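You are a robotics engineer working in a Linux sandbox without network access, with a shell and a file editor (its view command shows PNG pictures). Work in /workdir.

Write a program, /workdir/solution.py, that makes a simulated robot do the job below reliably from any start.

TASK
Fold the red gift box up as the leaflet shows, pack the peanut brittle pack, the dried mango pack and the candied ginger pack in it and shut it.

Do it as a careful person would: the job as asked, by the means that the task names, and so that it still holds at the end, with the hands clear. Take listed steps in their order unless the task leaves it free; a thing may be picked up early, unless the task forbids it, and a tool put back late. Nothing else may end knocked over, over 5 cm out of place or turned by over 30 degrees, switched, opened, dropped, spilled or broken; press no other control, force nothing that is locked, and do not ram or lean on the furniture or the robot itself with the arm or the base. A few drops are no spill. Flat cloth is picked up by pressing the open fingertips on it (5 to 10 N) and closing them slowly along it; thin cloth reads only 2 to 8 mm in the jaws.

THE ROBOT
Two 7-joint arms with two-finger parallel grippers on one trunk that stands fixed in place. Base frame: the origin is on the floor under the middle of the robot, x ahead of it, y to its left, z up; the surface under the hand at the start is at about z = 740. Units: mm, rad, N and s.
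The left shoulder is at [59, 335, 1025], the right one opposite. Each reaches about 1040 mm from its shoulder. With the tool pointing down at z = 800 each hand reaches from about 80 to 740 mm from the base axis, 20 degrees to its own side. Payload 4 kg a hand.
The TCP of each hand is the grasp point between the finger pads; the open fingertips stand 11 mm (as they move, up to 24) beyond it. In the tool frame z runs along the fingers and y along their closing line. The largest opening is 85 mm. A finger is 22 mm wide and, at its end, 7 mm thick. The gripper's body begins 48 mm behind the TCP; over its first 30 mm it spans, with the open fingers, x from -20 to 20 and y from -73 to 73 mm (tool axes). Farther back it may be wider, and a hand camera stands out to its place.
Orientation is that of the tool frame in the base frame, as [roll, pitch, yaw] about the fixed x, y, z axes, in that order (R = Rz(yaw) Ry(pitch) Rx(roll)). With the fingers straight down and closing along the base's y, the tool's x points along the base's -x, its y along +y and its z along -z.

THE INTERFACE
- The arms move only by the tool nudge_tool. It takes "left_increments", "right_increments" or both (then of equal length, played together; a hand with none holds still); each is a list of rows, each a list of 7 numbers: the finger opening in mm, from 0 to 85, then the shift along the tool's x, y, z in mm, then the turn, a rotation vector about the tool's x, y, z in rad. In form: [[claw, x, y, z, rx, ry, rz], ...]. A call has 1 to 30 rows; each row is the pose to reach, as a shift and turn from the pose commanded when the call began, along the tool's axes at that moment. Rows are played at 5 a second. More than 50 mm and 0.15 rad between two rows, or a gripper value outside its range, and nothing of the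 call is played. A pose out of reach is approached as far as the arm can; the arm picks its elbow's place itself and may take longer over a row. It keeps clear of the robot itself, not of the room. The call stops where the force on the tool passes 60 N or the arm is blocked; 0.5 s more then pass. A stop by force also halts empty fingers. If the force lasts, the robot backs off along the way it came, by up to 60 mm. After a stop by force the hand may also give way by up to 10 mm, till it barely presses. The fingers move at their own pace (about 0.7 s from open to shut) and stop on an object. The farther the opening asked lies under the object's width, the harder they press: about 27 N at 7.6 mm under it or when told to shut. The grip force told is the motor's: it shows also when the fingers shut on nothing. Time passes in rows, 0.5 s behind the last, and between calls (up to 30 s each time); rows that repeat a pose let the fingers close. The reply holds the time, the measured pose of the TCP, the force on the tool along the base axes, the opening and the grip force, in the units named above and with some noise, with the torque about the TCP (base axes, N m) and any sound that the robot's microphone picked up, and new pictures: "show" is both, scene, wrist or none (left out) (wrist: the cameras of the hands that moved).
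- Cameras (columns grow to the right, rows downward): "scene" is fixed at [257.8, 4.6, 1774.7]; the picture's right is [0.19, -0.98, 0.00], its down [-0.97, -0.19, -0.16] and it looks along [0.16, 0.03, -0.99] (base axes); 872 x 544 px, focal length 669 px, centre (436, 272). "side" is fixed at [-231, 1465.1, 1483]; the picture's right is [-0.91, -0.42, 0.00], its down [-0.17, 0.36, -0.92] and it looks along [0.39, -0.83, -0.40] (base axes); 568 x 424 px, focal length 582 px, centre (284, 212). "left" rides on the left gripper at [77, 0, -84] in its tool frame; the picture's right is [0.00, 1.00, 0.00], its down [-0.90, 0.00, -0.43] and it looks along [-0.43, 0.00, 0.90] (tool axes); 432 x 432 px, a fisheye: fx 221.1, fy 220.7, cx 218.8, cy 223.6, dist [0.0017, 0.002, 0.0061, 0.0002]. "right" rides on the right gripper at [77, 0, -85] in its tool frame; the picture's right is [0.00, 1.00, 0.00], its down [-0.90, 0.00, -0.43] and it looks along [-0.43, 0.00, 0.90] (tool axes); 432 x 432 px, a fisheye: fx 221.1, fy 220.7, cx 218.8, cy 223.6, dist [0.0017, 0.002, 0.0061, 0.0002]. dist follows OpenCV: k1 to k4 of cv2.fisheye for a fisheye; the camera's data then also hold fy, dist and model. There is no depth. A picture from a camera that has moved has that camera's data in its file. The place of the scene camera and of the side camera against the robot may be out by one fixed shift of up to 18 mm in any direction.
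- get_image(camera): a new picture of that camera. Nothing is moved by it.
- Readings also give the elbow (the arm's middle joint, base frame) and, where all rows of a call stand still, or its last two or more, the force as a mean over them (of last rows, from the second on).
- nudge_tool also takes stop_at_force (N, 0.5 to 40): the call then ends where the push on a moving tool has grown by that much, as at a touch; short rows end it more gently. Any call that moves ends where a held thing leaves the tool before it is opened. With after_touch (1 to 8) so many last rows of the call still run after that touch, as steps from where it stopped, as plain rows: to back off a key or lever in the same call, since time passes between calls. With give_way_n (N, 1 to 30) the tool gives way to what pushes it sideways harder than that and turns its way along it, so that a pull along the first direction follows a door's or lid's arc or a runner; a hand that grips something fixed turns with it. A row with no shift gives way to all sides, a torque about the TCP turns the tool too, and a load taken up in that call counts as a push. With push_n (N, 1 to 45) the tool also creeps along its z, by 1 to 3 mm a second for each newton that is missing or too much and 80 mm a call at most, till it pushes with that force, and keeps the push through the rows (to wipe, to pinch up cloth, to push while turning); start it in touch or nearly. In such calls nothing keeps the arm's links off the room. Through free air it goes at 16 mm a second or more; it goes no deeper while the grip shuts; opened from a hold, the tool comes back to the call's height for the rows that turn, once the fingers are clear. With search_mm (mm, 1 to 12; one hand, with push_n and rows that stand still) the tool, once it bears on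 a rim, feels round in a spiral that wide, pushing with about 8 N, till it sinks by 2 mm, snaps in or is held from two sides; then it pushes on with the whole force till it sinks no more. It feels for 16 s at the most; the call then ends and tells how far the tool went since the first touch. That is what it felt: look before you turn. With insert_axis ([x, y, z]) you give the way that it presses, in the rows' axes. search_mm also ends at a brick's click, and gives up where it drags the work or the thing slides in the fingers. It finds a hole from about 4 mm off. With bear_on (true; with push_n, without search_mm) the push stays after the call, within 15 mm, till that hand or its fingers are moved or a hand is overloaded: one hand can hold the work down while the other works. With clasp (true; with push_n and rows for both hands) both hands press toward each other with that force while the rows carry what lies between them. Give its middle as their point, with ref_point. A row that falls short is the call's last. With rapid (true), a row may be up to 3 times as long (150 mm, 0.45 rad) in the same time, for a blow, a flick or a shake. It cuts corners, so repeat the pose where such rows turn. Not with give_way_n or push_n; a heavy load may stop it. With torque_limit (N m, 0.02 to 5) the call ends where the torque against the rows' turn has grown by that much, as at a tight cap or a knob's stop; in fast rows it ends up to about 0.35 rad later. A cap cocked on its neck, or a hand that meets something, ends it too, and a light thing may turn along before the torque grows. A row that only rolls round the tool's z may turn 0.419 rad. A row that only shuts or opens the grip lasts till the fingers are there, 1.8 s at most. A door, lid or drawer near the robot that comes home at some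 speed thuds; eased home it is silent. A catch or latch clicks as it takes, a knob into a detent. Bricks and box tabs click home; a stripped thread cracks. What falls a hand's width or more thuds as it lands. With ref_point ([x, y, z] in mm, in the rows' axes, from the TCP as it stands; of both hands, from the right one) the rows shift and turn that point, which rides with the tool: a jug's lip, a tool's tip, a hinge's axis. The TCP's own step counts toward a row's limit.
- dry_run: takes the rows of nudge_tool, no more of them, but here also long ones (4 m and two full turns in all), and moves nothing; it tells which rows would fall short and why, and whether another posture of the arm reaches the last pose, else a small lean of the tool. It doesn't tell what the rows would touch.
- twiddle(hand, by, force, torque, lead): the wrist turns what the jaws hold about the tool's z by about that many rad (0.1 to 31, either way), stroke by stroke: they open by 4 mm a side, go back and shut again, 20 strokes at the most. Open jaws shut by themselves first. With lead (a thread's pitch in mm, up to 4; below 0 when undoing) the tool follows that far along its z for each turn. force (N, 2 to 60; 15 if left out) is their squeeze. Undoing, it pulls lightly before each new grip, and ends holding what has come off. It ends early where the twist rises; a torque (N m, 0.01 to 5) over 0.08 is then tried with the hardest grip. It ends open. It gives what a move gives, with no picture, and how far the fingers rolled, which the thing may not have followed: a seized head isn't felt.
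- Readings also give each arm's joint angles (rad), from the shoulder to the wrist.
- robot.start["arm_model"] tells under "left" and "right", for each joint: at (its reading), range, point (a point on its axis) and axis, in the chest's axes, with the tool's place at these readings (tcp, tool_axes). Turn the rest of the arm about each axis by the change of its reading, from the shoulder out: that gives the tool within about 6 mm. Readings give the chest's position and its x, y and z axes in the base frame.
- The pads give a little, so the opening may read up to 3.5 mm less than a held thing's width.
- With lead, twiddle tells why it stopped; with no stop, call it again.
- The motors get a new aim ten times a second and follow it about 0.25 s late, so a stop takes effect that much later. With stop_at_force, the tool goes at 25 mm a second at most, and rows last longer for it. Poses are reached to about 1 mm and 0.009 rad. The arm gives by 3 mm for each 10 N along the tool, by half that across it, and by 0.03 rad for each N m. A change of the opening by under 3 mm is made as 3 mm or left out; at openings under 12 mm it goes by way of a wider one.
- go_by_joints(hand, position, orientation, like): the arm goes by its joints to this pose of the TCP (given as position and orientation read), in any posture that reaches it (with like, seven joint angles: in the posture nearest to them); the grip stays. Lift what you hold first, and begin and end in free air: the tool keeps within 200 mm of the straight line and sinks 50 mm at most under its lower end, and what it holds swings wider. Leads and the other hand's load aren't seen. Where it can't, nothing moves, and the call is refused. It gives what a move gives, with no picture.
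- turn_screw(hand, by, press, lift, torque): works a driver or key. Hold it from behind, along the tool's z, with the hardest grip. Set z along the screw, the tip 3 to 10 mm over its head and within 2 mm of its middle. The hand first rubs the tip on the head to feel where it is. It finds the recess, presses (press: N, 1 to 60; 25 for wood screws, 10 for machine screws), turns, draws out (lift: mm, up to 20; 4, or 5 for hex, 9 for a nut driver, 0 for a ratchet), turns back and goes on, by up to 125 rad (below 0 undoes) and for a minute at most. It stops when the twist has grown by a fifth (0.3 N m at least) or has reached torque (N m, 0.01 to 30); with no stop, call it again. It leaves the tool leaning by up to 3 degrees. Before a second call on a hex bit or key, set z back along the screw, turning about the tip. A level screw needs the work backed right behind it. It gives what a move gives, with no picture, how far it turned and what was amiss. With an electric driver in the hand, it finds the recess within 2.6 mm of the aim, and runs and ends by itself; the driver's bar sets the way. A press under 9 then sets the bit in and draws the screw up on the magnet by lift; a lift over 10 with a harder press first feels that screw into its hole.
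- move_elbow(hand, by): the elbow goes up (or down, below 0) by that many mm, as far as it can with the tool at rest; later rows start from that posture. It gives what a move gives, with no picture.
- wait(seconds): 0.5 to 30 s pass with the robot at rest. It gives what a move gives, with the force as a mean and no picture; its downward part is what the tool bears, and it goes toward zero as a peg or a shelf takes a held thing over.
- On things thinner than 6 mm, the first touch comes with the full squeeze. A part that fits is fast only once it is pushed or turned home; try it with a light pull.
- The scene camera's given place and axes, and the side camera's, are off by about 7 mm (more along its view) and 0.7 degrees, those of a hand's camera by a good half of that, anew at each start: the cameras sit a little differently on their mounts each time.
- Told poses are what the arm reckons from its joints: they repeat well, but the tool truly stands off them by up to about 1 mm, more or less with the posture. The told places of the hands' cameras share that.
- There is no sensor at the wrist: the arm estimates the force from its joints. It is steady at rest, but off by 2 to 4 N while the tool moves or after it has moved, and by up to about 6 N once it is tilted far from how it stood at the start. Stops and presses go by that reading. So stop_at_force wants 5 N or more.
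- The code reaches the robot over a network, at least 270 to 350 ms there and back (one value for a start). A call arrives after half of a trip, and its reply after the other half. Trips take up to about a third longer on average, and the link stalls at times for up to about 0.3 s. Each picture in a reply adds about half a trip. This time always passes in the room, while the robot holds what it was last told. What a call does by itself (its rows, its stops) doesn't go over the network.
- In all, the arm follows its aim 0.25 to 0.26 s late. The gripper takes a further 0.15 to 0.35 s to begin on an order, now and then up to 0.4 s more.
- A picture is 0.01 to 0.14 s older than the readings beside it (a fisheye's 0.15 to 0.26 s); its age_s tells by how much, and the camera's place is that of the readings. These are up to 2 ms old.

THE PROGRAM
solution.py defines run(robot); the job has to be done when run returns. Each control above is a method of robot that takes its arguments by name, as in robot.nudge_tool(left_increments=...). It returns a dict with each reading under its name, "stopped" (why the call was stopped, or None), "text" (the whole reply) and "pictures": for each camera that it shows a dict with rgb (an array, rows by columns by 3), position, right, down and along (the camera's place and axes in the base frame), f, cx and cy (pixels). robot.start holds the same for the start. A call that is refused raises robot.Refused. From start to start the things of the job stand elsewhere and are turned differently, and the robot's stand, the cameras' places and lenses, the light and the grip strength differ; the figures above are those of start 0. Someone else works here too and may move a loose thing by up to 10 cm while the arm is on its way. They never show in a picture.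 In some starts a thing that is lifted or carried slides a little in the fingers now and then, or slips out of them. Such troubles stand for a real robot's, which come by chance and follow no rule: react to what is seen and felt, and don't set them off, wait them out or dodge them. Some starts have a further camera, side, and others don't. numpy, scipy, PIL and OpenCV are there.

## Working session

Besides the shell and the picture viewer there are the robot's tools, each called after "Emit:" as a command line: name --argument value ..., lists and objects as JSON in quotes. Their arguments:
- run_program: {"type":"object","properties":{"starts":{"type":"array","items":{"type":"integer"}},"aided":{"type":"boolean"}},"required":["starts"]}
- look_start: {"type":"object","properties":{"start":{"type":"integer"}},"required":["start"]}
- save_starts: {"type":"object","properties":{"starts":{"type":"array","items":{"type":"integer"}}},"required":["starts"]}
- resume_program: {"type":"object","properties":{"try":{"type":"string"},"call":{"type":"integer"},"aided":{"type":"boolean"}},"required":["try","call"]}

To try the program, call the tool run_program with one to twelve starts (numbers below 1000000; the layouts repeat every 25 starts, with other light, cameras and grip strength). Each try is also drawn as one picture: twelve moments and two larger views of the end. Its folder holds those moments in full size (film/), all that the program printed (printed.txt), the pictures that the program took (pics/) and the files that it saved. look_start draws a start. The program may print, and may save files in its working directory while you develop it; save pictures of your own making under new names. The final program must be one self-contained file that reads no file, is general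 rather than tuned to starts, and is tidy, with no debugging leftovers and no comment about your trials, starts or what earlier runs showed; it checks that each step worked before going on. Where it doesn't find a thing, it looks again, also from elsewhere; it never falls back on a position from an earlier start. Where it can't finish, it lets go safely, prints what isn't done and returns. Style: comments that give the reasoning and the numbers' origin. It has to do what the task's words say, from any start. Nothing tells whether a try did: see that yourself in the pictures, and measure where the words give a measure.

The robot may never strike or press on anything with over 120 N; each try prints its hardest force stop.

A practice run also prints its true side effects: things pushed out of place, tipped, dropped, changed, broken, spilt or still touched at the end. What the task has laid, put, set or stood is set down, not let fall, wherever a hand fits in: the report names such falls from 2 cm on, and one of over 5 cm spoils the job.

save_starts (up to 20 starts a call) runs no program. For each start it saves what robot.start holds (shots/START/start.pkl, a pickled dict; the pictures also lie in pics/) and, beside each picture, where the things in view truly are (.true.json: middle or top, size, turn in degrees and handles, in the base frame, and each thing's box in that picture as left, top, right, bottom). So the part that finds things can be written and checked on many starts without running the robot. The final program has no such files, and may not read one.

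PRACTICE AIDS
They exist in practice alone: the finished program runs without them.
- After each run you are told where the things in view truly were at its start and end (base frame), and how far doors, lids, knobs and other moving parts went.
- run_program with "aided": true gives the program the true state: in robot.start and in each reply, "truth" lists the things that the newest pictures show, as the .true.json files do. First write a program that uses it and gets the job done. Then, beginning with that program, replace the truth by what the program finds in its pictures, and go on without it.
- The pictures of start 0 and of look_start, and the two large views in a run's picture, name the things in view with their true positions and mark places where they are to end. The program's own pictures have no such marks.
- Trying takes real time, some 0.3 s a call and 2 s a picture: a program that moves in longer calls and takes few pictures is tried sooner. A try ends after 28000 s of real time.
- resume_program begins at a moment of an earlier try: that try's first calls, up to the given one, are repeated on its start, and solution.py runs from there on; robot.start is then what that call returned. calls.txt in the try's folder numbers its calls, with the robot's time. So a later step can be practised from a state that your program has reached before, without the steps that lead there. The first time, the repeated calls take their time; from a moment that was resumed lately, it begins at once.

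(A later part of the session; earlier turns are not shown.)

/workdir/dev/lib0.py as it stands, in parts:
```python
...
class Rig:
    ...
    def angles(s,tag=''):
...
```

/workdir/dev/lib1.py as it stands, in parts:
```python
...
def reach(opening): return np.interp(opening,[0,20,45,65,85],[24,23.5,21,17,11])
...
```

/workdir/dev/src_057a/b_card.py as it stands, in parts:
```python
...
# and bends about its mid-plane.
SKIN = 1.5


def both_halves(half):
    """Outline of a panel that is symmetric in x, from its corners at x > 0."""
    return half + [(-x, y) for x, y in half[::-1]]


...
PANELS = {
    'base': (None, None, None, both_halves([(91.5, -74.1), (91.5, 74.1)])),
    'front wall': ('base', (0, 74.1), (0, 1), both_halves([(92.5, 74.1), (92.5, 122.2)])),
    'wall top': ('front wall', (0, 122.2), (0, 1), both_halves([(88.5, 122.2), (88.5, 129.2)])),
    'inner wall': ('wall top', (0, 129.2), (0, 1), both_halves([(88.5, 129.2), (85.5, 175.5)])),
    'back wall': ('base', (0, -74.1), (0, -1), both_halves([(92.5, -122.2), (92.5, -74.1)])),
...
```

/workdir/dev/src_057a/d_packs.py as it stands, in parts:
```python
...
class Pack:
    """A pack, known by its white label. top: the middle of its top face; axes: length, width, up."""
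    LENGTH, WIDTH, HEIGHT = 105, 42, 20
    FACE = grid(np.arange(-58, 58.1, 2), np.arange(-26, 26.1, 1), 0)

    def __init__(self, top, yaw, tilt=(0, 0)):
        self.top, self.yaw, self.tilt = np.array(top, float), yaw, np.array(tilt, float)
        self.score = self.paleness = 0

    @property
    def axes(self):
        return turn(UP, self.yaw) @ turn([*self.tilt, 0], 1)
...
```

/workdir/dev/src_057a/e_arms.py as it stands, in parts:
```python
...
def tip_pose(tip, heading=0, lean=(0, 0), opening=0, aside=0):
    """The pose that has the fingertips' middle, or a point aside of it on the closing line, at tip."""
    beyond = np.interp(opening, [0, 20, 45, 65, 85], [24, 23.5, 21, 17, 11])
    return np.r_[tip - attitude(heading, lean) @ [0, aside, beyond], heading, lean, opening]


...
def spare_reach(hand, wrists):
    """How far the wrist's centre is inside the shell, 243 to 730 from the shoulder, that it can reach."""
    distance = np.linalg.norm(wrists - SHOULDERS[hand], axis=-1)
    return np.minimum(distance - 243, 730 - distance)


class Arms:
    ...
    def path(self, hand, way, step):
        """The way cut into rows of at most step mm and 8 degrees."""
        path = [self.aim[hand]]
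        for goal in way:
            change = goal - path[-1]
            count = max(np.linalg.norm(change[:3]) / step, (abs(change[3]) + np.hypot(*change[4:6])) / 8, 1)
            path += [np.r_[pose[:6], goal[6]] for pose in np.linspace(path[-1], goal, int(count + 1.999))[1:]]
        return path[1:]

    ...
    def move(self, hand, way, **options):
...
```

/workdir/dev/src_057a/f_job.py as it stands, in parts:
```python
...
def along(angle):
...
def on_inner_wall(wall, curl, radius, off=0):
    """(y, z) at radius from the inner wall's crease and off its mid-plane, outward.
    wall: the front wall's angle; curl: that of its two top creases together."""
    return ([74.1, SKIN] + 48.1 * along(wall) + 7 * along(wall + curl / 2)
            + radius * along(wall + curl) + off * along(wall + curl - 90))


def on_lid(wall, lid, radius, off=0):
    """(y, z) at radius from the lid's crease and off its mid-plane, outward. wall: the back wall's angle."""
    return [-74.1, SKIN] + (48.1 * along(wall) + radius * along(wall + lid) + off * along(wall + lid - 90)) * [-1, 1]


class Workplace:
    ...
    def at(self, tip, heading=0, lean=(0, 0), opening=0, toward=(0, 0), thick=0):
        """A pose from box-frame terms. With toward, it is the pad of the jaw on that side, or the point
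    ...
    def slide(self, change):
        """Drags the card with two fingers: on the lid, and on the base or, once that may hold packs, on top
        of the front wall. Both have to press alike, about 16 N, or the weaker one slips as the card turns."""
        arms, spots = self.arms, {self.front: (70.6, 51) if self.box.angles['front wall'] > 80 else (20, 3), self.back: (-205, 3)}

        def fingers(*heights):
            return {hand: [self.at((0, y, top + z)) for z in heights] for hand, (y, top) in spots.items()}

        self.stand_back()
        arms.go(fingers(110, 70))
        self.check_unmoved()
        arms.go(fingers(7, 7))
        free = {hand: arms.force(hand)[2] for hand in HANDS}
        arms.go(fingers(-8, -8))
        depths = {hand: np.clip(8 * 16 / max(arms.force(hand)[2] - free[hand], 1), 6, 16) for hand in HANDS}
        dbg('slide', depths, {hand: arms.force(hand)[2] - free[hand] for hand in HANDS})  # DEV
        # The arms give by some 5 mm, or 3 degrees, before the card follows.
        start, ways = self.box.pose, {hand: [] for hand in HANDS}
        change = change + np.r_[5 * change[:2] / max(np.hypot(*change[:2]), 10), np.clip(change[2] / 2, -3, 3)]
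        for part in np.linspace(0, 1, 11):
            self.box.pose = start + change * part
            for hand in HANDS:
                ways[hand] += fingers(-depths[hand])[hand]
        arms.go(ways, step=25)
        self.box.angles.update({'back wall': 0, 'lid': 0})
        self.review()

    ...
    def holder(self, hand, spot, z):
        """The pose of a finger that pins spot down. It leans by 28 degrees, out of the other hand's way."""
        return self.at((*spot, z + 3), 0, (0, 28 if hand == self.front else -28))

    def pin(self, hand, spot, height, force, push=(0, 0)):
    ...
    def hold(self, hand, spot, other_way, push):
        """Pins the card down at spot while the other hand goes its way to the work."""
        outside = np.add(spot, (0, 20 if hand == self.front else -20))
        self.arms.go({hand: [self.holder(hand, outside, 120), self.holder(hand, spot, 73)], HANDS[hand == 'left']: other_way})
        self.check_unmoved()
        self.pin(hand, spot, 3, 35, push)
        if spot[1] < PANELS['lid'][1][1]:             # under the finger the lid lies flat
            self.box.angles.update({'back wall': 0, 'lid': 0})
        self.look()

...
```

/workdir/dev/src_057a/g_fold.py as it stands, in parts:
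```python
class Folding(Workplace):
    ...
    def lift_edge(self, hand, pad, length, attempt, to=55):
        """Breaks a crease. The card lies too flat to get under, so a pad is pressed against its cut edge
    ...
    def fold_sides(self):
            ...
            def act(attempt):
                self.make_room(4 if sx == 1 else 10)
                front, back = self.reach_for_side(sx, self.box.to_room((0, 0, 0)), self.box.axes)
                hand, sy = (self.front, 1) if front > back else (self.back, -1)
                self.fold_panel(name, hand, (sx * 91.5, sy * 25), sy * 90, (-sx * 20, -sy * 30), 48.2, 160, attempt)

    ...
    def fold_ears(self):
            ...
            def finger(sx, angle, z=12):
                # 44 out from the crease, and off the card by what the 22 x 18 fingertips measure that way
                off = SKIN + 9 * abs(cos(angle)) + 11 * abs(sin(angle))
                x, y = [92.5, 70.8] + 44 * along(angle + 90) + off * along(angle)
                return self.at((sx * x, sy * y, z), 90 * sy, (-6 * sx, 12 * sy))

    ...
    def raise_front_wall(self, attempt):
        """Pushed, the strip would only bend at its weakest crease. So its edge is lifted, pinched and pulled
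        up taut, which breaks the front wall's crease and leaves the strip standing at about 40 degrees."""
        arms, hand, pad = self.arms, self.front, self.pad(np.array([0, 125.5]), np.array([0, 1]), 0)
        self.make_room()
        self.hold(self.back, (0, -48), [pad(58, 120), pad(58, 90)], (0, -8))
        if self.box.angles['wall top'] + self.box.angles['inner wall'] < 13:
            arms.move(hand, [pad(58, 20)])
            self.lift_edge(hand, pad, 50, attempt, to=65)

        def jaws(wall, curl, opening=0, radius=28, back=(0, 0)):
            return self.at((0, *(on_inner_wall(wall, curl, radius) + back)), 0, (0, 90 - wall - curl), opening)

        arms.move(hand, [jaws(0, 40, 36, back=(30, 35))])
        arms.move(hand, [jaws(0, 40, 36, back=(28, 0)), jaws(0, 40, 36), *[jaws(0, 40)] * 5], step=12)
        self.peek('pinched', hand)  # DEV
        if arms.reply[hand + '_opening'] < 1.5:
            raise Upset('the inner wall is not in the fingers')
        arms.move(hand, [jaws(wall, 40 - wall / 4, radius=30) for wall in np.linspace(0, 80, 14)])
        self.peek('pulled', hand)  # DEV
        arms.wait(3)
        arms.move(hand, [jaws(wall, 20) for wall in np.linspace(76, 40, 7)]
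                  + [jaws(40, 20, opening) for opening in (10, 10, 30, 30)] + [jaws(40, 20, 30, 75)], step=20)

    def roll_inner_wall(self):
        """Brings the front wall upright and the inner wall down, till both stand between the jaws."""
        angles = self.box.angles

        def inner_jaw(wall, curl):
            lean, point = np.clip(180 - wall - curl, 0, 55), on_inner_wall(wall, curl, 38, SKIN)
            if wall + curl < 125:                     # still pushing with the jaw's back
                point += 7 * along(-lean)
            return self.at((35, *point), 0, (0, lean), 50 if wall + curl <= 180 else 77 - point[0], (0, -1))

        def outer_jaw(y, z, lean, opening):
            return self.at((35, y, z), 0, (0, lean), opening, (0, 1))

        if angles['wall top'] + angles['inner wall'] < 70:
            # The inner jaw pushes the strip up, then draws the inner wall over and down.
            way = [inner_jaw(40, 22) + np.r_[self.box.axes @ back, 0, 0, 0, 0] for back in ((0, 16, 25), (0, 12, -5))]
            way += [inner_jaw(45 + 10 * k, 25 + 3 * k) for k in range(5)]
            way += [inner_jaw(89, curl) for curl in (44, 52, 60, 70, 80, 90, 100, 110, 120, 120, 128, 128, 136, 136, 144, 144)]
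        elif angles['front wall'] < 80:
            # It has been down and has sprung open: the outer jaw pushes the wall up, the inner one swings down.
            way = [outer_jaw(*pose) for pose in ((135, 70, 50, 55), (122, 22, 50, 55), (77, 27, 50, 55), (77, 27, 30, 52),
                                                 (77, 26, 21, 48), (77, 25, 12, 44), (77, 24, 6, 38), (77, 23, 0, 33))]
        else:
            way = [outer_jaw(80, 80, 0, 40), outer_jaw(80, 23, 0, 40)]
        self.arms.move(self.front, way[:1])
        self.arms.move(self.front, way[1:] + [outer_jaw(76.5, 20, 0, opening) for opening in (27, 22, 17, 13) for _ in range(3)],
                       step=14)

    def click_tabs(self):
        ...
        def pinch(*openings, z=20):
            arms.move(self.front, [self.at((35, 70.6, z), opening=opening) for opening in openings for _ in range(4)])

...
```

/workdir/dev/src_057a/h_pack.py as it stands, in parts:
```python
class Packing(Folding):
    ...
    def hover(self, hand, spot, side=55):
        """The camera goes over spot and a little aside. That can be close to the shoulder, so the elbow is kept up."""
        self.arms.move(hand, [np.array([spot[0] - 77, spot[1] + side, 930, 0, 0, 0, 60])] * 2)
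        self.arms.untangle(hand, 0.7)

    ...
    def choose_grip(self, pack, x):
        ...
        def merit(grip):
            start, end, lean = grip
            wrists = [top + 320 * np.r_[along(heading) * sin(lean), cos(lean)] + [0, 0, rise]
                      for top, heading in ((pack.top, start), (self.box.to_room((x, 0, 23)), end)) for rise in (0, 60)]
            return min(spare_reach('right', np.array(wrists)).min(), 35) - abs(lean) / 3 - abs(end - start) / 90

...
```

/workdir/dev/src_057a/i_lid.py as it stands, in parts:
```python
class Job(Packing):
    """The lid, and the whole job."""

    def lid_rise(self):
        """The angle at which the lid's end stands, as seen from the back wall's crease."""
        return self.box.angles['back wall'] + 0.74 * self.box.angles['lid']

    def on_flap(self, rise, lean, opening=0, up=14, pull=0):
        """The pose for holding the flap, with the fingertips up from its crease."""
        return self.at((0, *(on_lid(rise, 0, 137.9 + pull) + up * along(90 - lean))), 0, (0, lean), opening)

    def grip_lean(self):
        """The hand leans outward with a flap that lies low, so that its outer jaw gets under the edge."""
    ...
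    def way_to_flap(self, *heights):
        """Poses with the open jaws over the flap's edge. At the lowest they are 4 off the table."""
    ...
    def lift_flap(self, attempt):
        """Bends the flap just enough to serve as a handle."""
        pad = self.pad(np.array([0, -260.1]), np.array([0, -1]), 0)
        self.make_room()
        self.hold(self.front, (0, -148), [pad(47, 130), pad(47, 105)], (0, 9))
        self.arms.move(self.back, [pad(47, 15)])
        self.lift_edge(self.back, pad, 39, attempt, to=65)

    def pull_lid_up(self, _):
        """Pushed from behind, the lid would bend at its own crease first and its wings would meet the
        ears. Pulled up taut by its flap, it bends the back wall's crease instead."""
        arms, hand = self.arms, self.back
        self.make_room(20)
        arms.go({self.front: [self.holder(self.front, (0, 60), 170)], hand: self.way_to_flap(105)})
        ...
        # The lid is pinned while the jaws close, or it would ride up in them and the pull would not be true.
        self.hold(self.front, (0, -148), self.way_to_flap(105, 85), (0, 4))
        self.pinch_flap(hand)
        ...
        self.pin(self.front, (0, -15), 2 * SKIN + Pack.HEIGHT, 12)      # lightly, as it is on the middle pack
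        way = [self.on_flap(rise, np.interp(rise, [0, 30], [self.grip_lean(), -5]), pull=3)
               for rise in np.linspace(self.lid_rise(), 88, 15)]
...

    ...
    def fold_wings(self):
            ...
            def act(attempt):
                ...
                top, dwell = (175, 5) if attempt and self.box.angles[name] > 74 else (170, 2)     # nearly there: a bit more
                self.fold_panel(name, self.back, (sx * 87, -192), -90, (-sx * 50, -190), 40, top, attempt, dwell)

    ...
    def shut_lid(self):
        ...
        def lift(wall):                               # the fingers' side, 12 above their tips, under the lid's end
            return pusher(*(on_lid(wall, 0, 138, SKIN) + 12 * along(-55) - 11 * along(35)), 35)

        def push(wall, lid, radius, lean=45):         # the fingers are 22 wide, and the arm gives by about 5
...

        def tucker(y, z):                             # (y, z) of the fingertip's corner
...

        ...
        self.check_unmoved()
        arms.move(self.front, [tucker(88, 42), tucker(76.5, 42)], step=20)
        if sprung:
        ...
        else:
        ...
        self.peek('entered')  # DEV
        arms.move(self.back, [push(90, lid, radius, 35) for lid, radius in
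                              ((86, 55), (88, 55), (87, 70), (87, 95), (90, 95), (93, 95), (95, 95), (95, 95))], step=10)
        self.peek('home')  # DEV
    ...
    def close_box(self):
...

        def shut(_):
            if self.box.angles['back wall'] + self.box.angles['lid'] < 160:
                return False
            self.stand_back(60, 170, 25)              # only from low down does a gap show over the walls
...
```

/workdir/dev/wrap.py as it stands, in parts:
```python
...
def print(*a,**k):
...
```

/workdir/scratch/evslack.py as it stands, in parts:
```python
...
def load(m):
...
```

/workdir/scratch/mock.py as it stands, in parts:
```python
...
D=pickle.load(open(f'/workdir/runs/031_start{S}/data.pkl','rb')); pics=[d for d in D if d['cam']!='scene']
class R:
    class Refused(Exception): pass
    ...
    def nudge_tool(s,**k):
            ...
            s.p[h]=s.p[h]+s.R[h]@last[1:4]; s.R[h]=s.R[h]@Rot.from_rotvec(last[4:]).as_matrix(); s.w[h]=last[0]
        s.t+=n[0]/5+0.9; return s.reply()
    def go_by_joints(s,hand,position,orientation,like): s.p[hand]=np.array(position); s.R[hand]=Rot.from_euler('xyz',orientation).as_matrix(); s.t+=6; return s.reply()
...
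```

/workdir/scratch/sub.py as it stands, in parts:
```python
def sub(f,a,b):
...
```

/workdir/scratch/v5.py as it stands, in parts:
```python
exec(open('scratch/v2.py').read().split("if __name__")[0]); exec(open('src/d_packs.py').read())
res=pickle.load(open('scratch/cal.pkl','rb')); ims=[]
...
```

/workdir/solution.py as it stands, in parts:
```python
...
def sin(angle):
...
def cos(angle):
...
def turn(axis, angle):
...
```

```bash
cd /workdir; sed -i 's/^        s.t+=n\[0\]\/5+0.9; return s.reply()/        REC.append((n[0],np.r_[s.p["left"],s.p["right"],s.w["left"],s.w["right"]],np.concatenate([np.ravel(k[h+"_increments"]) for h in s.p if h+"_increments" in k]))); s.t+=n[0]\/5+0.9; return s.reply()/; s/^class R:/REC=[]\nclass R:/' scratch/mock.py; echo "len(sys.argv)>2 and pickle.dump(REC,open(sys.argv[2],'wb'))" >> scratch/mock.py; python3 scratch/mock.py 2 /tmp/rec_a.pkl | tail -2
PYTHONPATH=scratch python3 - <<'E'
from sub import *
sub('src/b_card.py','''SKIN = 1.5

''','''SKIN = 1.5
BASE_X, BASE_Y = 91.5, 74.1       # from the base's middle to the creases of the sides and of the walls
WALL, LID, WING, FLAP = 48.1, 137.9, 40, 39       # from each panel's crease to its other end
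RIM_Y = BASE_Y - 3.5              # the middle of the finished front wall, which is double
FACE_Y = BASE_Y + SKIN + 0.9      # just clear of its outer face

''')
sub('src/f_job.py','''    return ([74.1, SKIN] + 48.1 * along(wall) + 7 * along(wall + curl / 2)''','''    return ([BASE_Y, SKIN] + WALL * along(wall) + 7 * along(wall + curl / 2)''')
sub('src/f_job.py','''    wall: the front wall's angle; curl: that of its two top creases together."""''','''    wall: the front wall's angle; curl: that of its two top creases, 7 apart, together."""''')
sub('src/f_job.py','''    return [-74.1, SKIN] + (48.1 * along(wall)''','''    return [-BASE_Y, SKIN] + (WALL * along(wall)''')
sub('src/f_job.py','''        arms, spots = self.arms, {self.front: (70.6, 51) if self.box.angles['front wall'] > 80 else (20, 3), self.back: (-205, 3)}
''','''        arms, locked = self.arms, self.box.angles['front wall'] > 80
        spots = {self.front: (RIM_Y, WALL + 2 * SKIN) if locked else (20, 2 * SKIN), self.back: (-205, 2 * SKIN)}
''')
sub('src/f_job.py','''        """The pose of a finger that pins spot down. It leans by 28 degrees, out of the other hand's way."""''',
'''        """The pose of a finger that pins spot down. It leans by 28 degrees, out of the other hand's way,
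        which puts the corner of its tip 3 under the middle."""''')
sub('src/f_job.py','''        """Pins the card down at spot while the other hand goes its way to the work."""''',
'''        """Pins the card down at spot while the other hand goes its way to the work. At a friction of a third,
        35 N hold it against the 13 N that breaking a crease takes. The spots are in line with that push."""''')
sub('src/f_job.py','self.pin(hand, spot, 3, 35, push)','self.pin(hand, spot, 2 * SKIN, 35, push)')
sub('src/g_fold.py','(sx * 91.5, sy * 25), sy * 90, (-sx * 20, -sy * 30), 48.2, 160, attempt)','(sx * BASE_X, sy * 25), sy * 90, (-sx * 20, -sy * 30), WALL, 160, attempt)')
sub('src/g_fold.py','''                # 44 out from the crease, and off the card by what the 22 x 18 fingertips measure that way''',
'''                # 44 out from the ear's crease, and off the card by what the 22 x 18 fingertips measure that way''')
sub('src/g_fold.py','''        arms, hand, pad = self.arms, self.front, self.pad(np.array([0, 125.5]), np.array([0, 1]), 0)
''','''        arms, hand = self.arms, self.front
        pad = self.pad(np.array([0, 125.5]), np.array([0, 1]), 0)       # the edge swings about the wall top, 50 from it
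''')
sub('src/g_fold.py','outer_jaw(76.5, 20, 0, opening) for opening in (27, 22, 17, 13) for _ in range(3)],','outer_jaw(FACE_Y, 20, 0, opening) for opening in (27, 22, 17, 13) for _ in range(3)],')
sub('src/g_fold.py','self.at((35, 70.6, z), opening=opening)','self.at((35, RIM_Y, z), opening=opening)')
sub('src/g_fold.py','''        """Brings the front wall upright and the inner wall down, till both stand between the jaws."""''',
'''        """Brings the front wall upright and the inner wall down, till both stand between the jaws.
        These work 35 off the middle, which leaves room for the other hand on the wall top."""''')
s=open('src/i_lid.py').read()
s=s.replace('137.9','LID').replace('on_lid(wall, 0, 138, SKIN)','on_lid(wall, 0, LID, SKIN)').replace('tucker(76.5, 42)','tucker(FACE_Y, 42)')
open('src/i_lid.py','w').write(s)
sub('src/i_lid.py','pad = self.pad(np.array([0, -260.1]), np.array([0, -1]), 0)',"pad = self.pad(np.array(PANELS['flap'][1]), np.array([0, -1]), 0)")
sub('src/i_lid.py','''        self.hold(self.front, (0, -148), [pad(47, 130), pad(47, 105)], (0, 9))
        self.arms.move(self.back, [pad(47, 15)])
        self.lift_edge(self.back, pad, 39, attempt, to=65)''','''        self.hold(self.front, self.LID_SPOT, [pad(FLAP + 8, 130), pad(FLAP + 8, 105)], (0, 9))
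        self.arms.move(self.back, [pad(FLAP + 8, 15)])
        self.lift_edge(self.back, pad, FLAP, attempt, to=65)''')
sub('src/i_lid.py','self.hold(self.front, (0, -148), self.way_to_flap(105, 85), (0, 4))','self.hold(self.front, self.LID_SPOT, self.way_to_flap(105, 85), (0, 4))')
sub('src/i_lid.py','''    """The lid, and the whole job."""
''','''    """The lid, and the whole job."""
    LID_SPOT = (0, -148)          # where the lid is pinned: near its crease, away from the hand at the flap
''')
sub('src/i_lid.py','(-sx * 50, -190), 40, top, attempt, dwell)','(-sx * 50, -190), WING, top, attempt, dwell)')
sub('src/i_lid.py','''        """The angle at which the lid's end stands, as seen from the back wall's crease."""
        return self.box.angles['back wall'] + 0.74 * self.box.angles['lid']''','''        """The angle at which the lid's end stands, as seen from the back wall's crease."""
        return self.box.angles['back wall'] + LID / (WALL + LID) * self.box.angles['lid']''')
sub('src/i_lid.py','''        way = [self.on_flap(rise, np.interp(rise, [0, 30], [self.grip_lean(), -5]), pull=3)''','''        # An arc 3 wider than the card is long makes a pull of about 5 N.
        way = [self.on_flap(rise, np.interp(rise, [0, 30], [self.grip_lean(), -5]), pull=3)''')
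sub('src/i_lid.py','''        arms.move(self.back, [push(90, lid, radius, 35) for lid, radius in
''','''        # With the flap in, the back finger moves toward the lid's front and presses it 5 degrees past level.
        arms.move(self.back, [push(90, lid, radius, 35) for lid, radius in
''')
sub('src/i_lid.py','''        def shut(_):
            if self''','''        def shut(_):
            """Both angles add up to 180 in a shut box; 5 less leave the lid's front 12 up."""
            if self''')
sub('src/h_pack.py','''            wrists = [top + 320 * np.r_[along(heading) * sin(lean), cos(lean)] + [0, 0, rise]
''','''            wrists = [top + 320 * np.r_[along(heading) * sin(lean), cos(lean)] + [0, 0, rise]     # 320 behind the pack's top
''')
sub('src/h_pack.py','''        """The camera goes over spot and a little aside. That can be close to the shoulder, so the elbow is kept up."""''',
'''        """The camera, 77 ahead of the fingers, goes over spot and a little aside. That can be close to the
        shoulder, so the elbow is kept up."""''')
sub('src/e_arms.py','''    beyond = np.interp(opening, [0, 20, 45, 65, 85], [24, 23.5, 21, 17, 11])
''','''    beyond = np.interp(opening, [0, 20, 45, 65, 85], [24, 23.5, 21, 17, 11])     # the tips swing out past the TCP as they shut
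''')
sub('src/e_arms.py','''        """The way cut into rows of at most step mm and 8 degrees."""''','''        """The way cut into rows of at most step mm and 8 degrees (a row may have 50 and 8.6)."""''')
sub('src/e_arms.py','''    """How far the wrist's centre is inside the shell, 243 to 730 from the shoulder, that it can reach."""''',
'''    """How far the wrist's centre is inside the shell that the elbow's range lets it reach: 243 to 730 from the shoulder."""''')
sub('src/d_packs.py','''    LENGTH, WIDTH, HEIGHT = 105, 42, 20
''','''    LENGTH, WIDTH, HEIGHT = 105, 42, 20       # all three packs measure the same
''')
E
scratch/build.sh final; awk 'length>130{print FILENAME": "FNR": "length}' solution.py; python3 scratch/mock.py 2 /tmp/rec_b.pkl | tail -2; python3 - <<'E'
import pickle,numpy as np
a,b=(pickle.load(open(f'/tmp/rec_{k}.pkl','rb')) for k in 'ab'); print(len(a),len(b))
print([ (i,x[0],y[0]) for i,(x,y) in enumerate(zip(a,b)) if x[0]!=y[0]], max(np.abs(x[1]-y[1]).max() for x,y in zip(a,b)), max(np.abs(x[2]-y[2]).max() for x,y in zip(a,b) if x[0]==y[0]))
E
```

```text
t 706.9999999999995 {}
1444 solution.py
solution.py: 1008: 131
t 706.9999999999995 {}
267 267
[] 0.09735789028741237 0.19684156694754762
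```

```bash
cd /workdir; sed -n 1008,1009p solution.py; PYTHONPATH=scratch python3 - <<'E'
from sub import *
sub('src/g_fold.py','''        self.arms.move(self.front, way[1:] + [outer_jaw(FACE_Y, 20, 0, opening) for opening in (27, 22, 17, 13) for _ in range(3)],
                       step=14)
''','''        way += [outer_jaw(FACE_Y, 20, 0, opening) for opening in (27, 22, 17, 13) for _ in range(3)]
        self.arms.move(self.front, way[1:], step=14)
''')
sub('src/g_fold.py','''        self.arms.move(self.front, way[:1])
        way += [outer_jaw(FACE_Y, 20, 0, opening) for opening in (27, 22, 17, 13) for _ in range(3)]
''','''        way += [outer_jaw(FACE_Y, 20, 0, opening) for opening in (27, 22, 17, 13) for _ in range(3)]
        self.arms.move(self.front, way[:1])
''')
sub('src/f_job.py','''        """Pins the card down at spot while the other hand goes its way to the work. At a friction of a third,
        35 N hold it against the 13 N that breaking a crease takes. The spots are in line with that push."""''',
'''        """Pins the card down at spot while the other hand goes its way to the work. With a friction of a third
        on each face, 35 N hold it against the 13 to 19 N of a fold. Off the line of that push, it would turn."""''')
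E
scratch/build.sh final; awk 'length>130{print FILENAME": "FNR": "length}' solution.py; python3 scratch/mock.py 2 /tmp/rec_b.pkl | tail -2; python3 - <<'E'
import pickle,numpy as np
a,b=(pickle.load(open(f'/tmp/rec_{k}.pkl','rb')) for k in 'ab'); print(len(a),len(b))
print([ (i,x[0],y[0]) for i,(x,y) in enumerate(zip(a,b)) if x[0]!=y[0]], max(np.abs(x[1]-y[1]).max() for x,y in zip(a,b)), max(np.abs(x[2]-y[2]).max() for x,y in zip(a,b) if x[0]==y[0]))
E
cp -r src dev/src_057; cp solution.py dev/final_057.py
```

```text
        self.arms.move(self.front, way[1:] + [outer_jaw(FACE_Y, 20, 0, opening) for opening in (27, 22, 17, 13) for _ in range(3)],
                       step=14)
1444 solution.py
t 706.9999999999995 {}
267 267
[] 0.09735789028741237 0.19684156694754762
```

Emit:
run_program --starts '[200,201,203,206,207,209,210,211,212,214]'

```text
start 200: the program ran to its end; ended at 792 s after 396 calls; force stops 0; side effects: none; picture: runs/057_start200/film.png
truly, at the start (base frame, mm): red gift box middle [404.0, 297.0, 741.0], turned -175.0 degrees; peanut brittle pack middle [481.0, -138.0, 758.0], turned 163.0 degrees; red gift box inside top [404.0, 296.0, 743.0], turned -175.0 degrees; dried mango pack middle [459.0, -213.0, 758.0], turned 163.0 degrees; candied ginger pack middle [436.0, -288.0, 758.0], turned 163.0 degrees; red gift box left side middle [519.0, 306.0, 741.0], turned to 0.0 degrees (shut 90.0, open 0.0); red gift box left back ear middle [527.0, 209.0, 741.0], turned to 0.0 degrees (shut 90.0, open 0.0); red gift box back wall middle [412.0, 199.0, 741.0], turned to -0.0 degrees (shut 90.0, open 0.0); sweets board middle [459.0, -213.0, 744.0], turned 163.0 degrees; red gift box front wall middle [396.0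, 395.0, 741.0], turned to -0.0 degrees (shut 90.0, open 0.0); red gift box left front ear middle [511.0, 406.0, 741.0], turned to -0.0 degrees (shut 90.0, open 0.0); red gift box wall top middle [394.0, 423.0, 741.0], turned to -0.0 degrees (shut 90.0, open 0.0); red gift box right side middle [289.0, 288.0, 741.0], turned to 0.0 degrees (shut 90.0, open 0.0); red gift box inner wall middle [392.0, 449.0, 741.0], turned to 0.0 degrees (shut 90.0, open 0.0); red gift box left lid wing middle [524.0, 112.0, 741.0], turned to 0.0 degrees (shut 90.0, open 0.0); red gift box lid middle [419.0, 107.0, 741.0], turned to -0.0 degrees (shut 90.0, open 0.0)
truly, at the end (base frame, mm): red gift box middle [425.0, 278.0, 741.0], turned -174.0 degrees; peanut brittle pack middle [478.0, 278.0, 753.0], turned 96.0 degrees; red gift box inside top [425.0, 276.0, 743.0], turned -174.0 degrees; dried mango pack middle [436.0, 272.0, 753.0], turned 96.0 degrees; candied ginger pack middle [372.0, 266.0, 753.0], turned 96.0 degrees; red gift box wall top middle [417.0, 349.0, 790.0], turned to 85.1 degrees (shut 90.0, open 0.0); red gift box right front ear middle [355.0, 342.0, 766.0], turned to 89.6 degrees (shut 90.0, open 0.0); red gift box front wall middle [417.0, 352.0, 766.0], turned to 89.4 degrees (shut 90.0, open 0.0); red gift box lid flap middle [418.0, 340.0, 772.0], turned to 87.6 degrees (shut 90.0, open 0.0); red gift box inner wall middle [418.0, 345.0, 766.0], turned to 94.0 degrees (shut 90.0, open 0.0); red gift box right back ear middle [369.0, 200.0, 766.0], turned to 89.4 degrees (shut 90.0, open 0.0); red gift box back wall middle [433.0, 203.0, 766.0], turned to 87.3 degrees (shut 90.0, open 0.0); red gift box left front ear middle [479.0, 355.0, 766.0],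 turned to 89.6 degrees (shut 90.0, open 0.0); red gift box lid middle [426.0, 271.0, 790.0], turned to 92.0 degrees (shut 90.0, open 0.0); red gift box right lid wing middle [341.0, 265.0, 772.0], turned to 96.8 degrees (shut 90.0, open 0.0); red gift box right side middle [334.0, 268.0, 766.0], turned to 89.5 degrees (shut 90.0, open 0.0)
truly, parts that move: red gift box left side turns from 90 (shut) to 0 (open) degrees: 0 at the start, 0 to 159.7 on the way, 88.9 at the end; red gift box left back ear turns from 90 (shut) to 0 (open) degrees: 0 at the start, -74.8 to 147.8 on the way, 89.4 at the end; red gift box back wall turns from 90 (shut) to 0 (open) degrees: -0 at the start, -0.9 to 90.6 on the way, 87.3 at the end; red gift box front wall turns from 90 (shut) to 0 (open) degrees: -0 at the start, -0.1 to 90.6 on the way, 89.4 at the end; red gift box left front ear turns from 90 (shut) to 0 (open) degrees: -0 at the start, -74.8 to 148.1 on the way, 89.6 at the end; red gift box wall top turns from 90 (shut) to 0 (open) degrees: -0 at the start, -1.1 to 86.4 on the way, 85.1 at the end; red gift box right side turns from 90 (shut) to 0 (open) degrees: 0 at the start, 0 to 159.7 on the way, 89.5 at the end; red gift box inner wall turns from 90 (shut) to 0 (open) degrees: 0 at the start, 0 to 124.9 on the way, 94 at the end

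start 201: the program ran to its end; ended at 832 s after 410 calls; force stops 0; side effects: none; picture: runs/057_start201/film.png
truly, at the start (base frame, mm): red gift box middle [509.0, 187.0, 741.0], turned -159.0 degrees; peanut brittle pack middle [654.0, -261.0, 758.0], turned 74.0 degrees; red gift box inside top [509.0, 185.0, 743.0], turned -159.0 degrees; dried mango pack middle [579.0, -239.0, 758.0], turned 74.0 degrees; candied ginger pack middle [504.0, -218.0, 758.0], turned 74.0 degrees; red gift box front wall middle [473.0, 278.0, 741.0], turned to -0.0 degrees (shut 90.0, open 0.0); red gift box wall top middle [463.0, 304.0, 741.0], turned to -0.0 degrees (shut 90.0, open 0.0); red gift box left side middle [617.0, 229.0, 741.0], turned to 0.0 degrees (shut 90.0, open 0.0); red gift box right side middle [401.0, 145.0, 741.0], turned to 0.0 degrees (shut 90.0, open 0.0); red gift box back wall middle [544.0, 95.0, 741.0], turned to -0.0 degrees (shut 90.0, open 0.0); red gift box inner wall middle [454.0, 329.0, 741.0], turned to 0.0 degrees (shut 90.0, open 0.0); sweets board middle [579.0, -239.0, 744.0], turned 74.0 degrees; red gift box left front ear middle [580.0, 322.0, 741.0], turned to -0.0 degrees (shut 90.0, open 0.0); red gift box right front ear middle [365.0, 238.0, 741.0], turned to -0.0 degrees (shut 90.0, open 0.0); red gift box left back ear middle [652.0, 137.0, 741.0], turned to 0.0 degrees (shut 90.0, open 0.0); red gift box right back ear middle [437.0, 54.0, 741.0], turned to 0.0 degrees (shut 90.0, open 0.0)
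truly, at the end (base frame, mm): red gift box middle [535.0, 192.0, 741.0], turned -178.0 degrees; peanut brittle pack middle [587.0, 182.0, 753.0], turned 91.0 degrees; red gift box inside top [535.0, 190.0, 743.0], turned -178.0 degrees; dried mango pack middle [544.0, 186.0, 753.0], turned 91.0 degrees; candied ginger pack middle [480.0, 182.0, 753.0], turned 92.0 degrees; red gift box wall top middle [532.0, 263.0, 790.0], turned to 82.4 degrees (shut 90.0, open 0.0); red gift box right front ear middle [470.0, 261.0, 766.0], turned to 89.6 degrees (shut 90.0, open 0.0); red gift box front wall middle [532.0, 266.0, 766.0], turned to 89.4 degrees (shut 90.0, open 0.0); red gift box lid flap middle [532.0, 255.0, 770.0], turned to 87.1 degrees (shut 90.0, open 0.0); red gift box inner wall middle [532.0, 259.0, 767.0], turned to 96.7 degrees (shut 90.0, open 0.0); red gift box right back ear middle [472.0, 119.0, 766.0], turned to 89.4 degrees (shut 90.0, open 0.0); red gift box back wall middle [537.0, 117.0, 766.0], turned to 87.3 degrees (shut 90.0, open 0.0); red gift box left front ear middle [595.0, 265.0, 766.0], turned to 89.6 degrees (shut 90.0, open 0.0); red gift box lid middle [535.0, 185.0, 790.0], turned to 92.5 degrees (shut 90.0, open 0.0); red gift box right lid wing middle [449.0, 185.0, 771.0], turned to 92.9 degrees (shut 90.0, open 0.0); red gift box right side middle [443.0, 189.0, 766.0], turned to 89.5 degrees (shut 90.0, open 0.0)
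truly, parts that move: red gift box front wall turns from 90 (shut) to 0 (open) degrees: -0 at the start, -0.1 to 90.6 on the way, 89.4 at the end; red gift box wall top turns from 90 (shut) to 0 (open) degrees: -0 at the start, -0 to 82.6 on the way, 82.4 at the end; red gift box left side turns from 90 (shut) to 0 (open) degrees: 0 at the start, 0 to 159.2 on the way, 88.8 at the end; red gift box right side turns from 90 (shut) to 0 (open) degrees: 0 at the start, 0 to 158.8 on the way, 89.5 at the end; red gift box back wall turns from 90 (shut) to 0 (open) degrees: -0 at the start, -0.9 to 90.5 on the way, 87.3 at the end; red gift box inner wall turns from 90 (shut) to 0 (open) degrees: 0 at the start, 0 to 124.9 on the way, 96.7 at the end; red gift box left front ear turns from 90 (shut) to 0 (open) degrees: -0 at the start, -73.3 to 148.9 on the way, 89.6 at the end; red gift box right front ear turns from 90 (shut) to 0 (open) degrees: -0 at the start, -71.9 to 148.2 on the way, 89.6 at the end
packing: stopped in row 1 (left hand): the force on the tool changed by as much as was asked; the commanded pose now lies on the row's line, as far along as the tool got

start 203: the program ran to its end; ended at 850 s after 414 calls; force stops 0; side effects: none; picture: runs/057_start203/film.png
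truly, at the start (base frame, mm): red gift box middle [492.0, 104.0, 741.0], turned 179.0 degrees; peanut brittle pack middle [470.0, -300.0, 758.0], turned -119.0 degrees; red gift box inside top [492.0, 102.0, 743.0], turned 179.0 degrees; dried mango pack middle [539.0, -338.0, 758.0], turned -119.0 degrees; candied ginger pack middle [607.0, -376.0, 758.0], turned -119.0 degrees; red gift box right back ear middle [375.0, 9.0, 741.0], turned to 0.0 degrees (shut 90.0, open 0.0); sweets board middle [539.0, -338.0, 744.0], turned -119.0 degrees; red gift box right side middle [377.0, 107.0, 741.0], turned to 0.0 degrees (shut 90.0, open 0.0); red gift box back wall middle [490.0, 6.0, 741.0], turned to -0.0 degrees (shut 90.0, open 0.0); red gift box right lid wing middle [383.0, -88.0, 741.0], turned to 0.0 degrees (shut 90.0, open 0.0); red gift box right front ear middle [379.0, 207.0, 741.0], turned to -0.0 degrees (shut 90.0, open 0.0); red gift box lid middle [488.0, -87.0, 741.0], turned to -0.0 degrees (shut 90.0, open 0.0); red gift box lid flap middle [486.0, -175.0, 741.0], turned to 0.0 degrees (shut 90.0, open 0.0); red gift box front wall middle [495.0, 202.0, 741.0], turned to -0.0 degrees (shut 90.0, open 0.0); red gift box wall top middle [495.0, 230.0, 741.0], turned to -0.0 degrees (shut 90.0, open 0.0); red gift box left back ear middle [606.0, 4.0, 741.0], turned to 0.0 degrees (shut 90.0, open 0.0)
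truly, at the end (base frame, mm): red gift box middle [533.0, 99.0, 741.0], turned 174.0 degrees; peanut brittle pack middle [584.0, 82.0, 753.0], turned -97.0 degrees; red gift box inside top [533.0, 97.0, 743.0], turned 174.0 degrees; dried mango pack middle [541.0, 92.0, 753.0], turned -97.0 degrees; candied ginger pack middle [478.0, 97.0, 753.0], turned -96.0 degrees; red gift box wall top middle [540.0, 169.0, 790.0], turned to 87.5 degrees (shut 90.0, open 0.0); red gift box right front ear middle [478.0, 176.0, 766.0], turned to 89.6 degrees (shut 90.0, open 0.0); red gift box front wall middle [541.0, 173.0, 766.0], turned to 89.4 degrees (shut 90.0, open 0.0); red gift box lid flap middle [539.0, 161.0, 771.0], turned to 87.3 degrees (shut 90.0, open 0.0); red gift box inner wall middle [540.0, 166.0, 766.0], turned to 91.7 degrees (shut 90.0, open 0.0); red gift box right back ear middle [461.0, 35.0, 766.0], turned to 89.4 degrees (shut 90.0, open 0.0); red gift box back wall middle [525.0, 24.0, 766.0], turned to 87.3 degrees (shut 90.0, open 0.0); red gift box left front ear middle [602.0, 163.0, 766.0], turned to 89.6 degrees (shut 90.0, open 0.0); red gift box lid middle [532.0, 92.0, 790.0], turned to 92.3 degrees (shut 90.0, open 0.0); red gift box right lid wing middle [447.0, 104.0, 772.0], turned to 93.3 degrees (shut 90.0, open 0.0); red gift box left back ear middle [590.0, 22.0, 766.0], turned to 89.4 degrees (shut 90.0, open 0.0)
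truly, parts that move: red gift box right back ear turns from 90 (shut) to 0 (open) degrees: 0 at the start, -75.7 to 147 on the way, 89.4 at the end; red gift box right side turns from 90 (shut) to 0 (open) degrees: 0 at the start, 0 to 160 on the way, 89.5 at the end; red gift box back wall turns from 90 (shut) to 0 (open) degrees: -0 at the start, -0.8 to 90.6 on the way, 87.3 at the end; red gift box right lid wing turns from 90 (shut) to 0 (open) degrees: 0 at the start, 0 to 163.5 on the way, 93.3 at the end; red gift box right front ear turns from 90 (shut) to 0 (open) degrees: -0 at the start, -75.7 to 147.8 on the way, 89.6 at the end; red gift box lid turns from 90 (shut) to 0 (open) degrees: -0 at the start, -2.9 to 92.3 on the way, 92.3 at the end; red gift box lid flap turns from 90 (shut) to 0 (open) degrees: 0 at the start, -4.6 to 131.1 on the way, 87.3 at the end; red gift box front wall turns from 90 (shut) to 0 (open) degrees: -0 at the start, -0.1 to 90.7 on the way, 89.4 at the end

start 206: the program ran to its end; ended at 793 s after 389 calls; force stops 0; side effects: none; picture: runs/057_start206/film.png
truly, at the start (base frame, mm): red gift box middle [449.0, 204.0, 741.0], turned -167.0 degrees; peanut brittle pack middle [340.0, -207.0, 758.0], turned -103.0 degrees; red gift box inside top [450.0, 202.0, 743.0], turned -167.0 degrees; dried mango pack middle [416.0, -225.0, 758.0], turned -103.0 degrees; candied ginger pack middle [492.0, -242.0, 758.0], turned -103.0 degrees; red gift box left side middle [562.0, 230.0, 741.0], turned to 0.0 degrees (shut 90.0, open 0.0); red gift box left front ear middle [539.0, 327.0, 741.0], turned to -0.0 degrees (shut 90.0, open 0.0); red gift box front wall middle [427.0, 299.0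, 741.0], turned to -0.0 degrees (shut 90.0, open 0.0); red gift box wall top middle [421.0, 326.0, 741.0], turned to -0.0 degrees (shut 90.0, open 0.0); red gift box left back ear middle [584.0, 134.0, 741.0], turned to 0.0 degrees (shut 90.0, open 0.0); red gift box inner wall middle [415.0, 352.0, 741.0], turned to 0.0 degrees (shut 90.0, open 0.0); red gift box back wall middle [471.0, 108.0, 741.0], turned to -0.0 degrees (shut 90.0, open 0.0); sweets board middle [416.0, -225.0, 744.0], turned -103.0 degrees; red gift box right side middle [337.0, 178.0, 741.0], turned to 0.0 degrees (shut 90.0, open 0.0); red gift box right front ear middle [314.0, 275.0, 741.0], turned to -0.0 degrees (shut 90.0, open 0.0); gift box leaflet middle [770.0, 65.0, 873.0], turned -94.0 degrees
truly, at the end (base frame, mm): red gift box middle [443.0, 183.0, 741.0], turned -166.0 degrees; peanut brittle pack middle [495.0, 185.0, 753.0], turned -76.0 degrees; red gift box inside top [443.0, 181.0, 743.0], turned -166.0 degrees; dried mango pack middle [453.0, 179.0, 753.0], turned -76.0 degrees; candied ginger pack middle [391.0, 160.0, 753.0], turned -77.0 degrees; red gift box wall top middle [425.0, 252.0, 790.0], turned to 87.8 degrees (shut 90.0, open 0.0); red gift box right front ear middle [365.0, 236.0, 766.0], turned to 89.6 degrees (shut 90.0, open 0.0); red gift box front wall middle [425.0, 255.0, 766.0], turned to 89.4 degrees (shut 90.0, open 0.0); red gift box inner wall middle [426.0, 248.0, 766.0], turned to 91.3 degrees (shut 90.0, open 0.0); red gift box lid flap middle [427.0, 244.0, 763.0], turned to 86.5 degrees (shut 90.0, open 0.0); red gift box right back ear middle [397.0, 98.0, 766.0], turned to 89.5 degrees (shut 90.0, open 0.0); red gift box back wall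 middle [461.0, 111.0, 766.0], turned to 89.2 degrees (shut 90.0, open 0.0); red gift box left front ear middle [486.0, 267.0, 766.0], turned to 89.6 degrees (shut 90.0, open 0.0); red gift box lid middle [444.0, 177.0, 786.0], turned to 93.5 degrees (shut 90.0, open 0.0); red gift box right side middle [354.0, 160.0, 766.0], turned to 89.5 degrees (shut 90.0, open 0.0); red gift box right lid wing middle [361.0, 159.0, 768.0], turned to 94.7 degrees (shut 90.0, open 0.0)
truly, parts that move: red gift box left side turns from 90 (shut) to 0 (open) degrees: 0 at the start, 0 to 159.7 on the way, 89.5 at the end; red gift box left front ear turns from 90 (shut) to 0 (open) degrees: -0 at the start, -74.8 to 149.3 on the way, 89.6 at the end; red gift box front wall turns from 90 (shut) to 0 (open) degrees: -0 at the start, -0.1 to 90.6 on the way, 89.4 at the end; red gift box wall top turns from 90 (shut) to 0 (open) degrees: -0 at the start, -0.5 to 89.7 on the way, 87.8 at the end; red gift box left back ear turns from 90 (shut) to 0 (open) degrees: 0 at the start, -74.8 to 149.3 on the way, 89.5 at the end; red gift box inner wall turns from 90 (shut) to 0 (open) degrees: 0 at the start, 0 to 124.6 on the way, 91.3 at the end; red gift box back wall turns from 90 (shut) to 0 (open) degrees: -0 at the start, -0.9 to 90.5 on the way, 89.2 at the end; red gift box right side turns from 90 (shut) to 0 (open) degrees: 0 at the start, 0 to 160.3 on the way, 89.5 at the end

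start 207: the program ran to its end; ended at 836 s after 407 calls; force stops 0; side effects: none; picture: runs/057_start207/film.png
truly, at the start (base frame, mm): red gift box middle [465.0, 237.0, 741.0], turned 164.0 degrees; peanut brittle pack middle [539.0, -191.0, 758.0], turned 75.0 degrees; red gift box inside top [464.0, 235.0, 743.0], turned 164.0 degrees; dried mango pack middle [464.0, -170.0, 758.0], turned 75.0 degrees; candied ginger pack middle [389.0, -149.0, 758.0], turned 75.0 degrees; sweets board middle [464.0, -170.0, 744.0], turned 75.0 degrees; red gift box left lid wing middle [511.0, 21.0, 741.0], turned to 0.0 degrees (shut 90.0, open 0.0); red gift box lid flap middle [385.0, -32.0, 741.0], turned to 0.0 degrees (shut 90.0, open 0.0); red gift box left side middle [576.0, 204.0, 741.0], turned to 0.0 degrees (shut 90.0, open 0.0); red gift box lid middle [411.0, 53.0, 741.0], turned to -0.0 degrees (shut 90.0, open 0.0); red gift box front wall middle [493.0, 331.0, 741.0], turned to -0.0 degrees (shut 90.0, open 0.0); red gift box back wall middle [437.0, 143.0, 741.0], turned to -0.0 degrees (shut 90.0, open 0.0); red gift box wall top middle [500.0, 357.0, 741.0], turned to -0.0 degrees (shut 90.0, open 0.0); red gift box left front ear middle [604.0, 300.0, 741.0], turned to -0.0 degrees (shut 90.0, open 0.0); red gift box left back ear middle [548.0, 110.0, 741.0], turned to 0.0 degrees (shut 90.0, open 0.0); red gift box right side middle [354.0, 270.0, 741.0], turned to 0.0 degrees (shut 90.0, open 0.0)
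truly, at the end (base frame, mm): red gift box middle [485.0, 238.0, 741.0], turned 175.0 degrees; peanut brittle pack middle [536.0, 222.0, 753.0], turned 85.0 degrees; red gift box inside top [485.0, 236.0, 743.0], turned 175.0 degrees; dried mango pack middle [494.0, 229.0, 753.0], turned 85.0 degrees; candied ginger pack middle [430.0, 233.0, 753.0], turned 85.0 degrees; red gift box wall top middle [491.0, 308.0, 790.0], turned to 83.4 degrees (shut 90.0, open 0.0); red gift box right front ear middle [429.0, 314.0, 766.0], turned to 89.6 degrees (shut 90.0, open 0.0); red gift box front wall middle [492.0, 312.0, 766.0], turned to 89.4 degrees (shut 90.0, open 0.0); red gift box lid flap middle [491.0, 300.0, 773.0], turned to 88.0 degrees (shut 90.0, open 0.0); red gift box inner wall middle [491.0, 305.0, 767.0], turned to 95.7 degrees (shut 90.0, open 0.0); red gift box right back ear middle [415.0, 172.0, 766.0], turned to 89.4 degrees (shut 90.0, open 0.0); red gift box back wall middle [479.0, 163.0, 766.0], turned to 87.3 degrees (shut 90.0, open 0.0); red gift box left front ear middle [554.0, 303.0, 766.0], turned to 89.6 degrees (shut 90.0, open 0.0); red gift box lid middle [485.0, 230.0, 791.0], turned to 91.5 degrees (shut 90.0, open 0.0); red gift box right lid wing middle [400.0, 241.0, 773.0], turned to 95.6 degrees (shut 90.0, open 0.0); red gift box left back ear middle [544.0, 161.0, 766.0], turned to 89.4 degrees (shut 90.0, open 0.0)
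truly, parts that move: red gift box left lid wing turns from 90 (shut) to 0 (open) degrees: 0 at the start, 0 to 164.6 on the way, 93.8 at the end; red gift box lid flap turns from 90 (shut) to 0 (open) degrees: 0 at the start, -5 to 130.6 on the way, 88 at the end; red gift box left side turns from 90 (shut) to 0 (open) degrees: 0 at the start, 0 to 159.3 on the way, 89.5 at the end; red gift box lid turns from 90 (shut) to 0 (open) degrees: -0 at the start, -2.6 to 92.2 on the way, 91.5 at the end; red gift box front wall turns from 90 (shut) to 0 (open) degrees: -0 at the start, -0.1 to 90.6 on the way, 89.4 at the end; red gift box back wall turns from 90 (shut) to 0 (open) degrees: -0 at the start, -0.9 to 90.6 on the way, 87.3 at the end; red gift box wall top turns from 90 (shut) to 0 (open) degrees: -0 at the start, -0 to 83.6 on the way, 83.4 at the end; red gift box left front ear turns from 90 (shut) to 0 (open) degrees: -0 at the start, -73.4 to 149.8 on the way, 89.6 at the end

start 209: the program ran to its end; ended at 840 s after 394 calls; force stops 0; side effects: none; picture: runs/057_start209/film.png
truly, at the start (base frame, mm): red gift box middle [392.0, 239.0, 741.0], turned 163.0 degrees; peanut brittle pack middle [439.0, -139.0, 758.0], turned -176.0 degrees; red gift box inside top [392.0, 238.0, 743.0], turned 163.0 degrees; dried mango pack middle [444.0, -216.0, 758.0], turned -176.0 degrees; candied ginger pack middle [449.0, -294.0, 758.0], turned -176.0 degrees; gift box leaflet middle [660.0, 81.0, 873.0], turned -99.0 degrees; red gift box left side middle [503.0, 205.0, 741.0], turned to 0.0 degrees (shut 90.0, open 0.0); red gift box left back ear middle [474.0, 112.0, 741.0], turned to 0.0 degrees (shut 90.0, open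 0.0); red gift box left front ear middle [532.0, 301.0, 741.0], turned to -0.0 degrees (shut 90.0, open 0.0); red gift box back wall middle [363.0, 146.0, 741.0], turned to -0.0 degrees (shut 90.0, open 0.0); red gift box front wall middle [421.0, 333.0, 741.0], turned to -0.0 degrees (shut 90.0, open 0.0); sweets board middle [444.0, -216.0, 744.0], turned -176.0 degrees; red gift box left lid wing middle [436.0, 23.0, 741.0], turned to 0.0 degrees (shut 90.0, open 0.0); red gift box wall top middle [430.0, 360.0, 741.0], turned to -0.0 degrees (shut 90.0, open 0.0); red gift box inner wall middle [437.0, 385.0, 741.0], turned to 0.0 degrees (shut 90.0, open 0.0); red gift box lid middle [336.0, 57.0, 741.0], turned to -0.0 degrees (shut 90.0, open 0.0)
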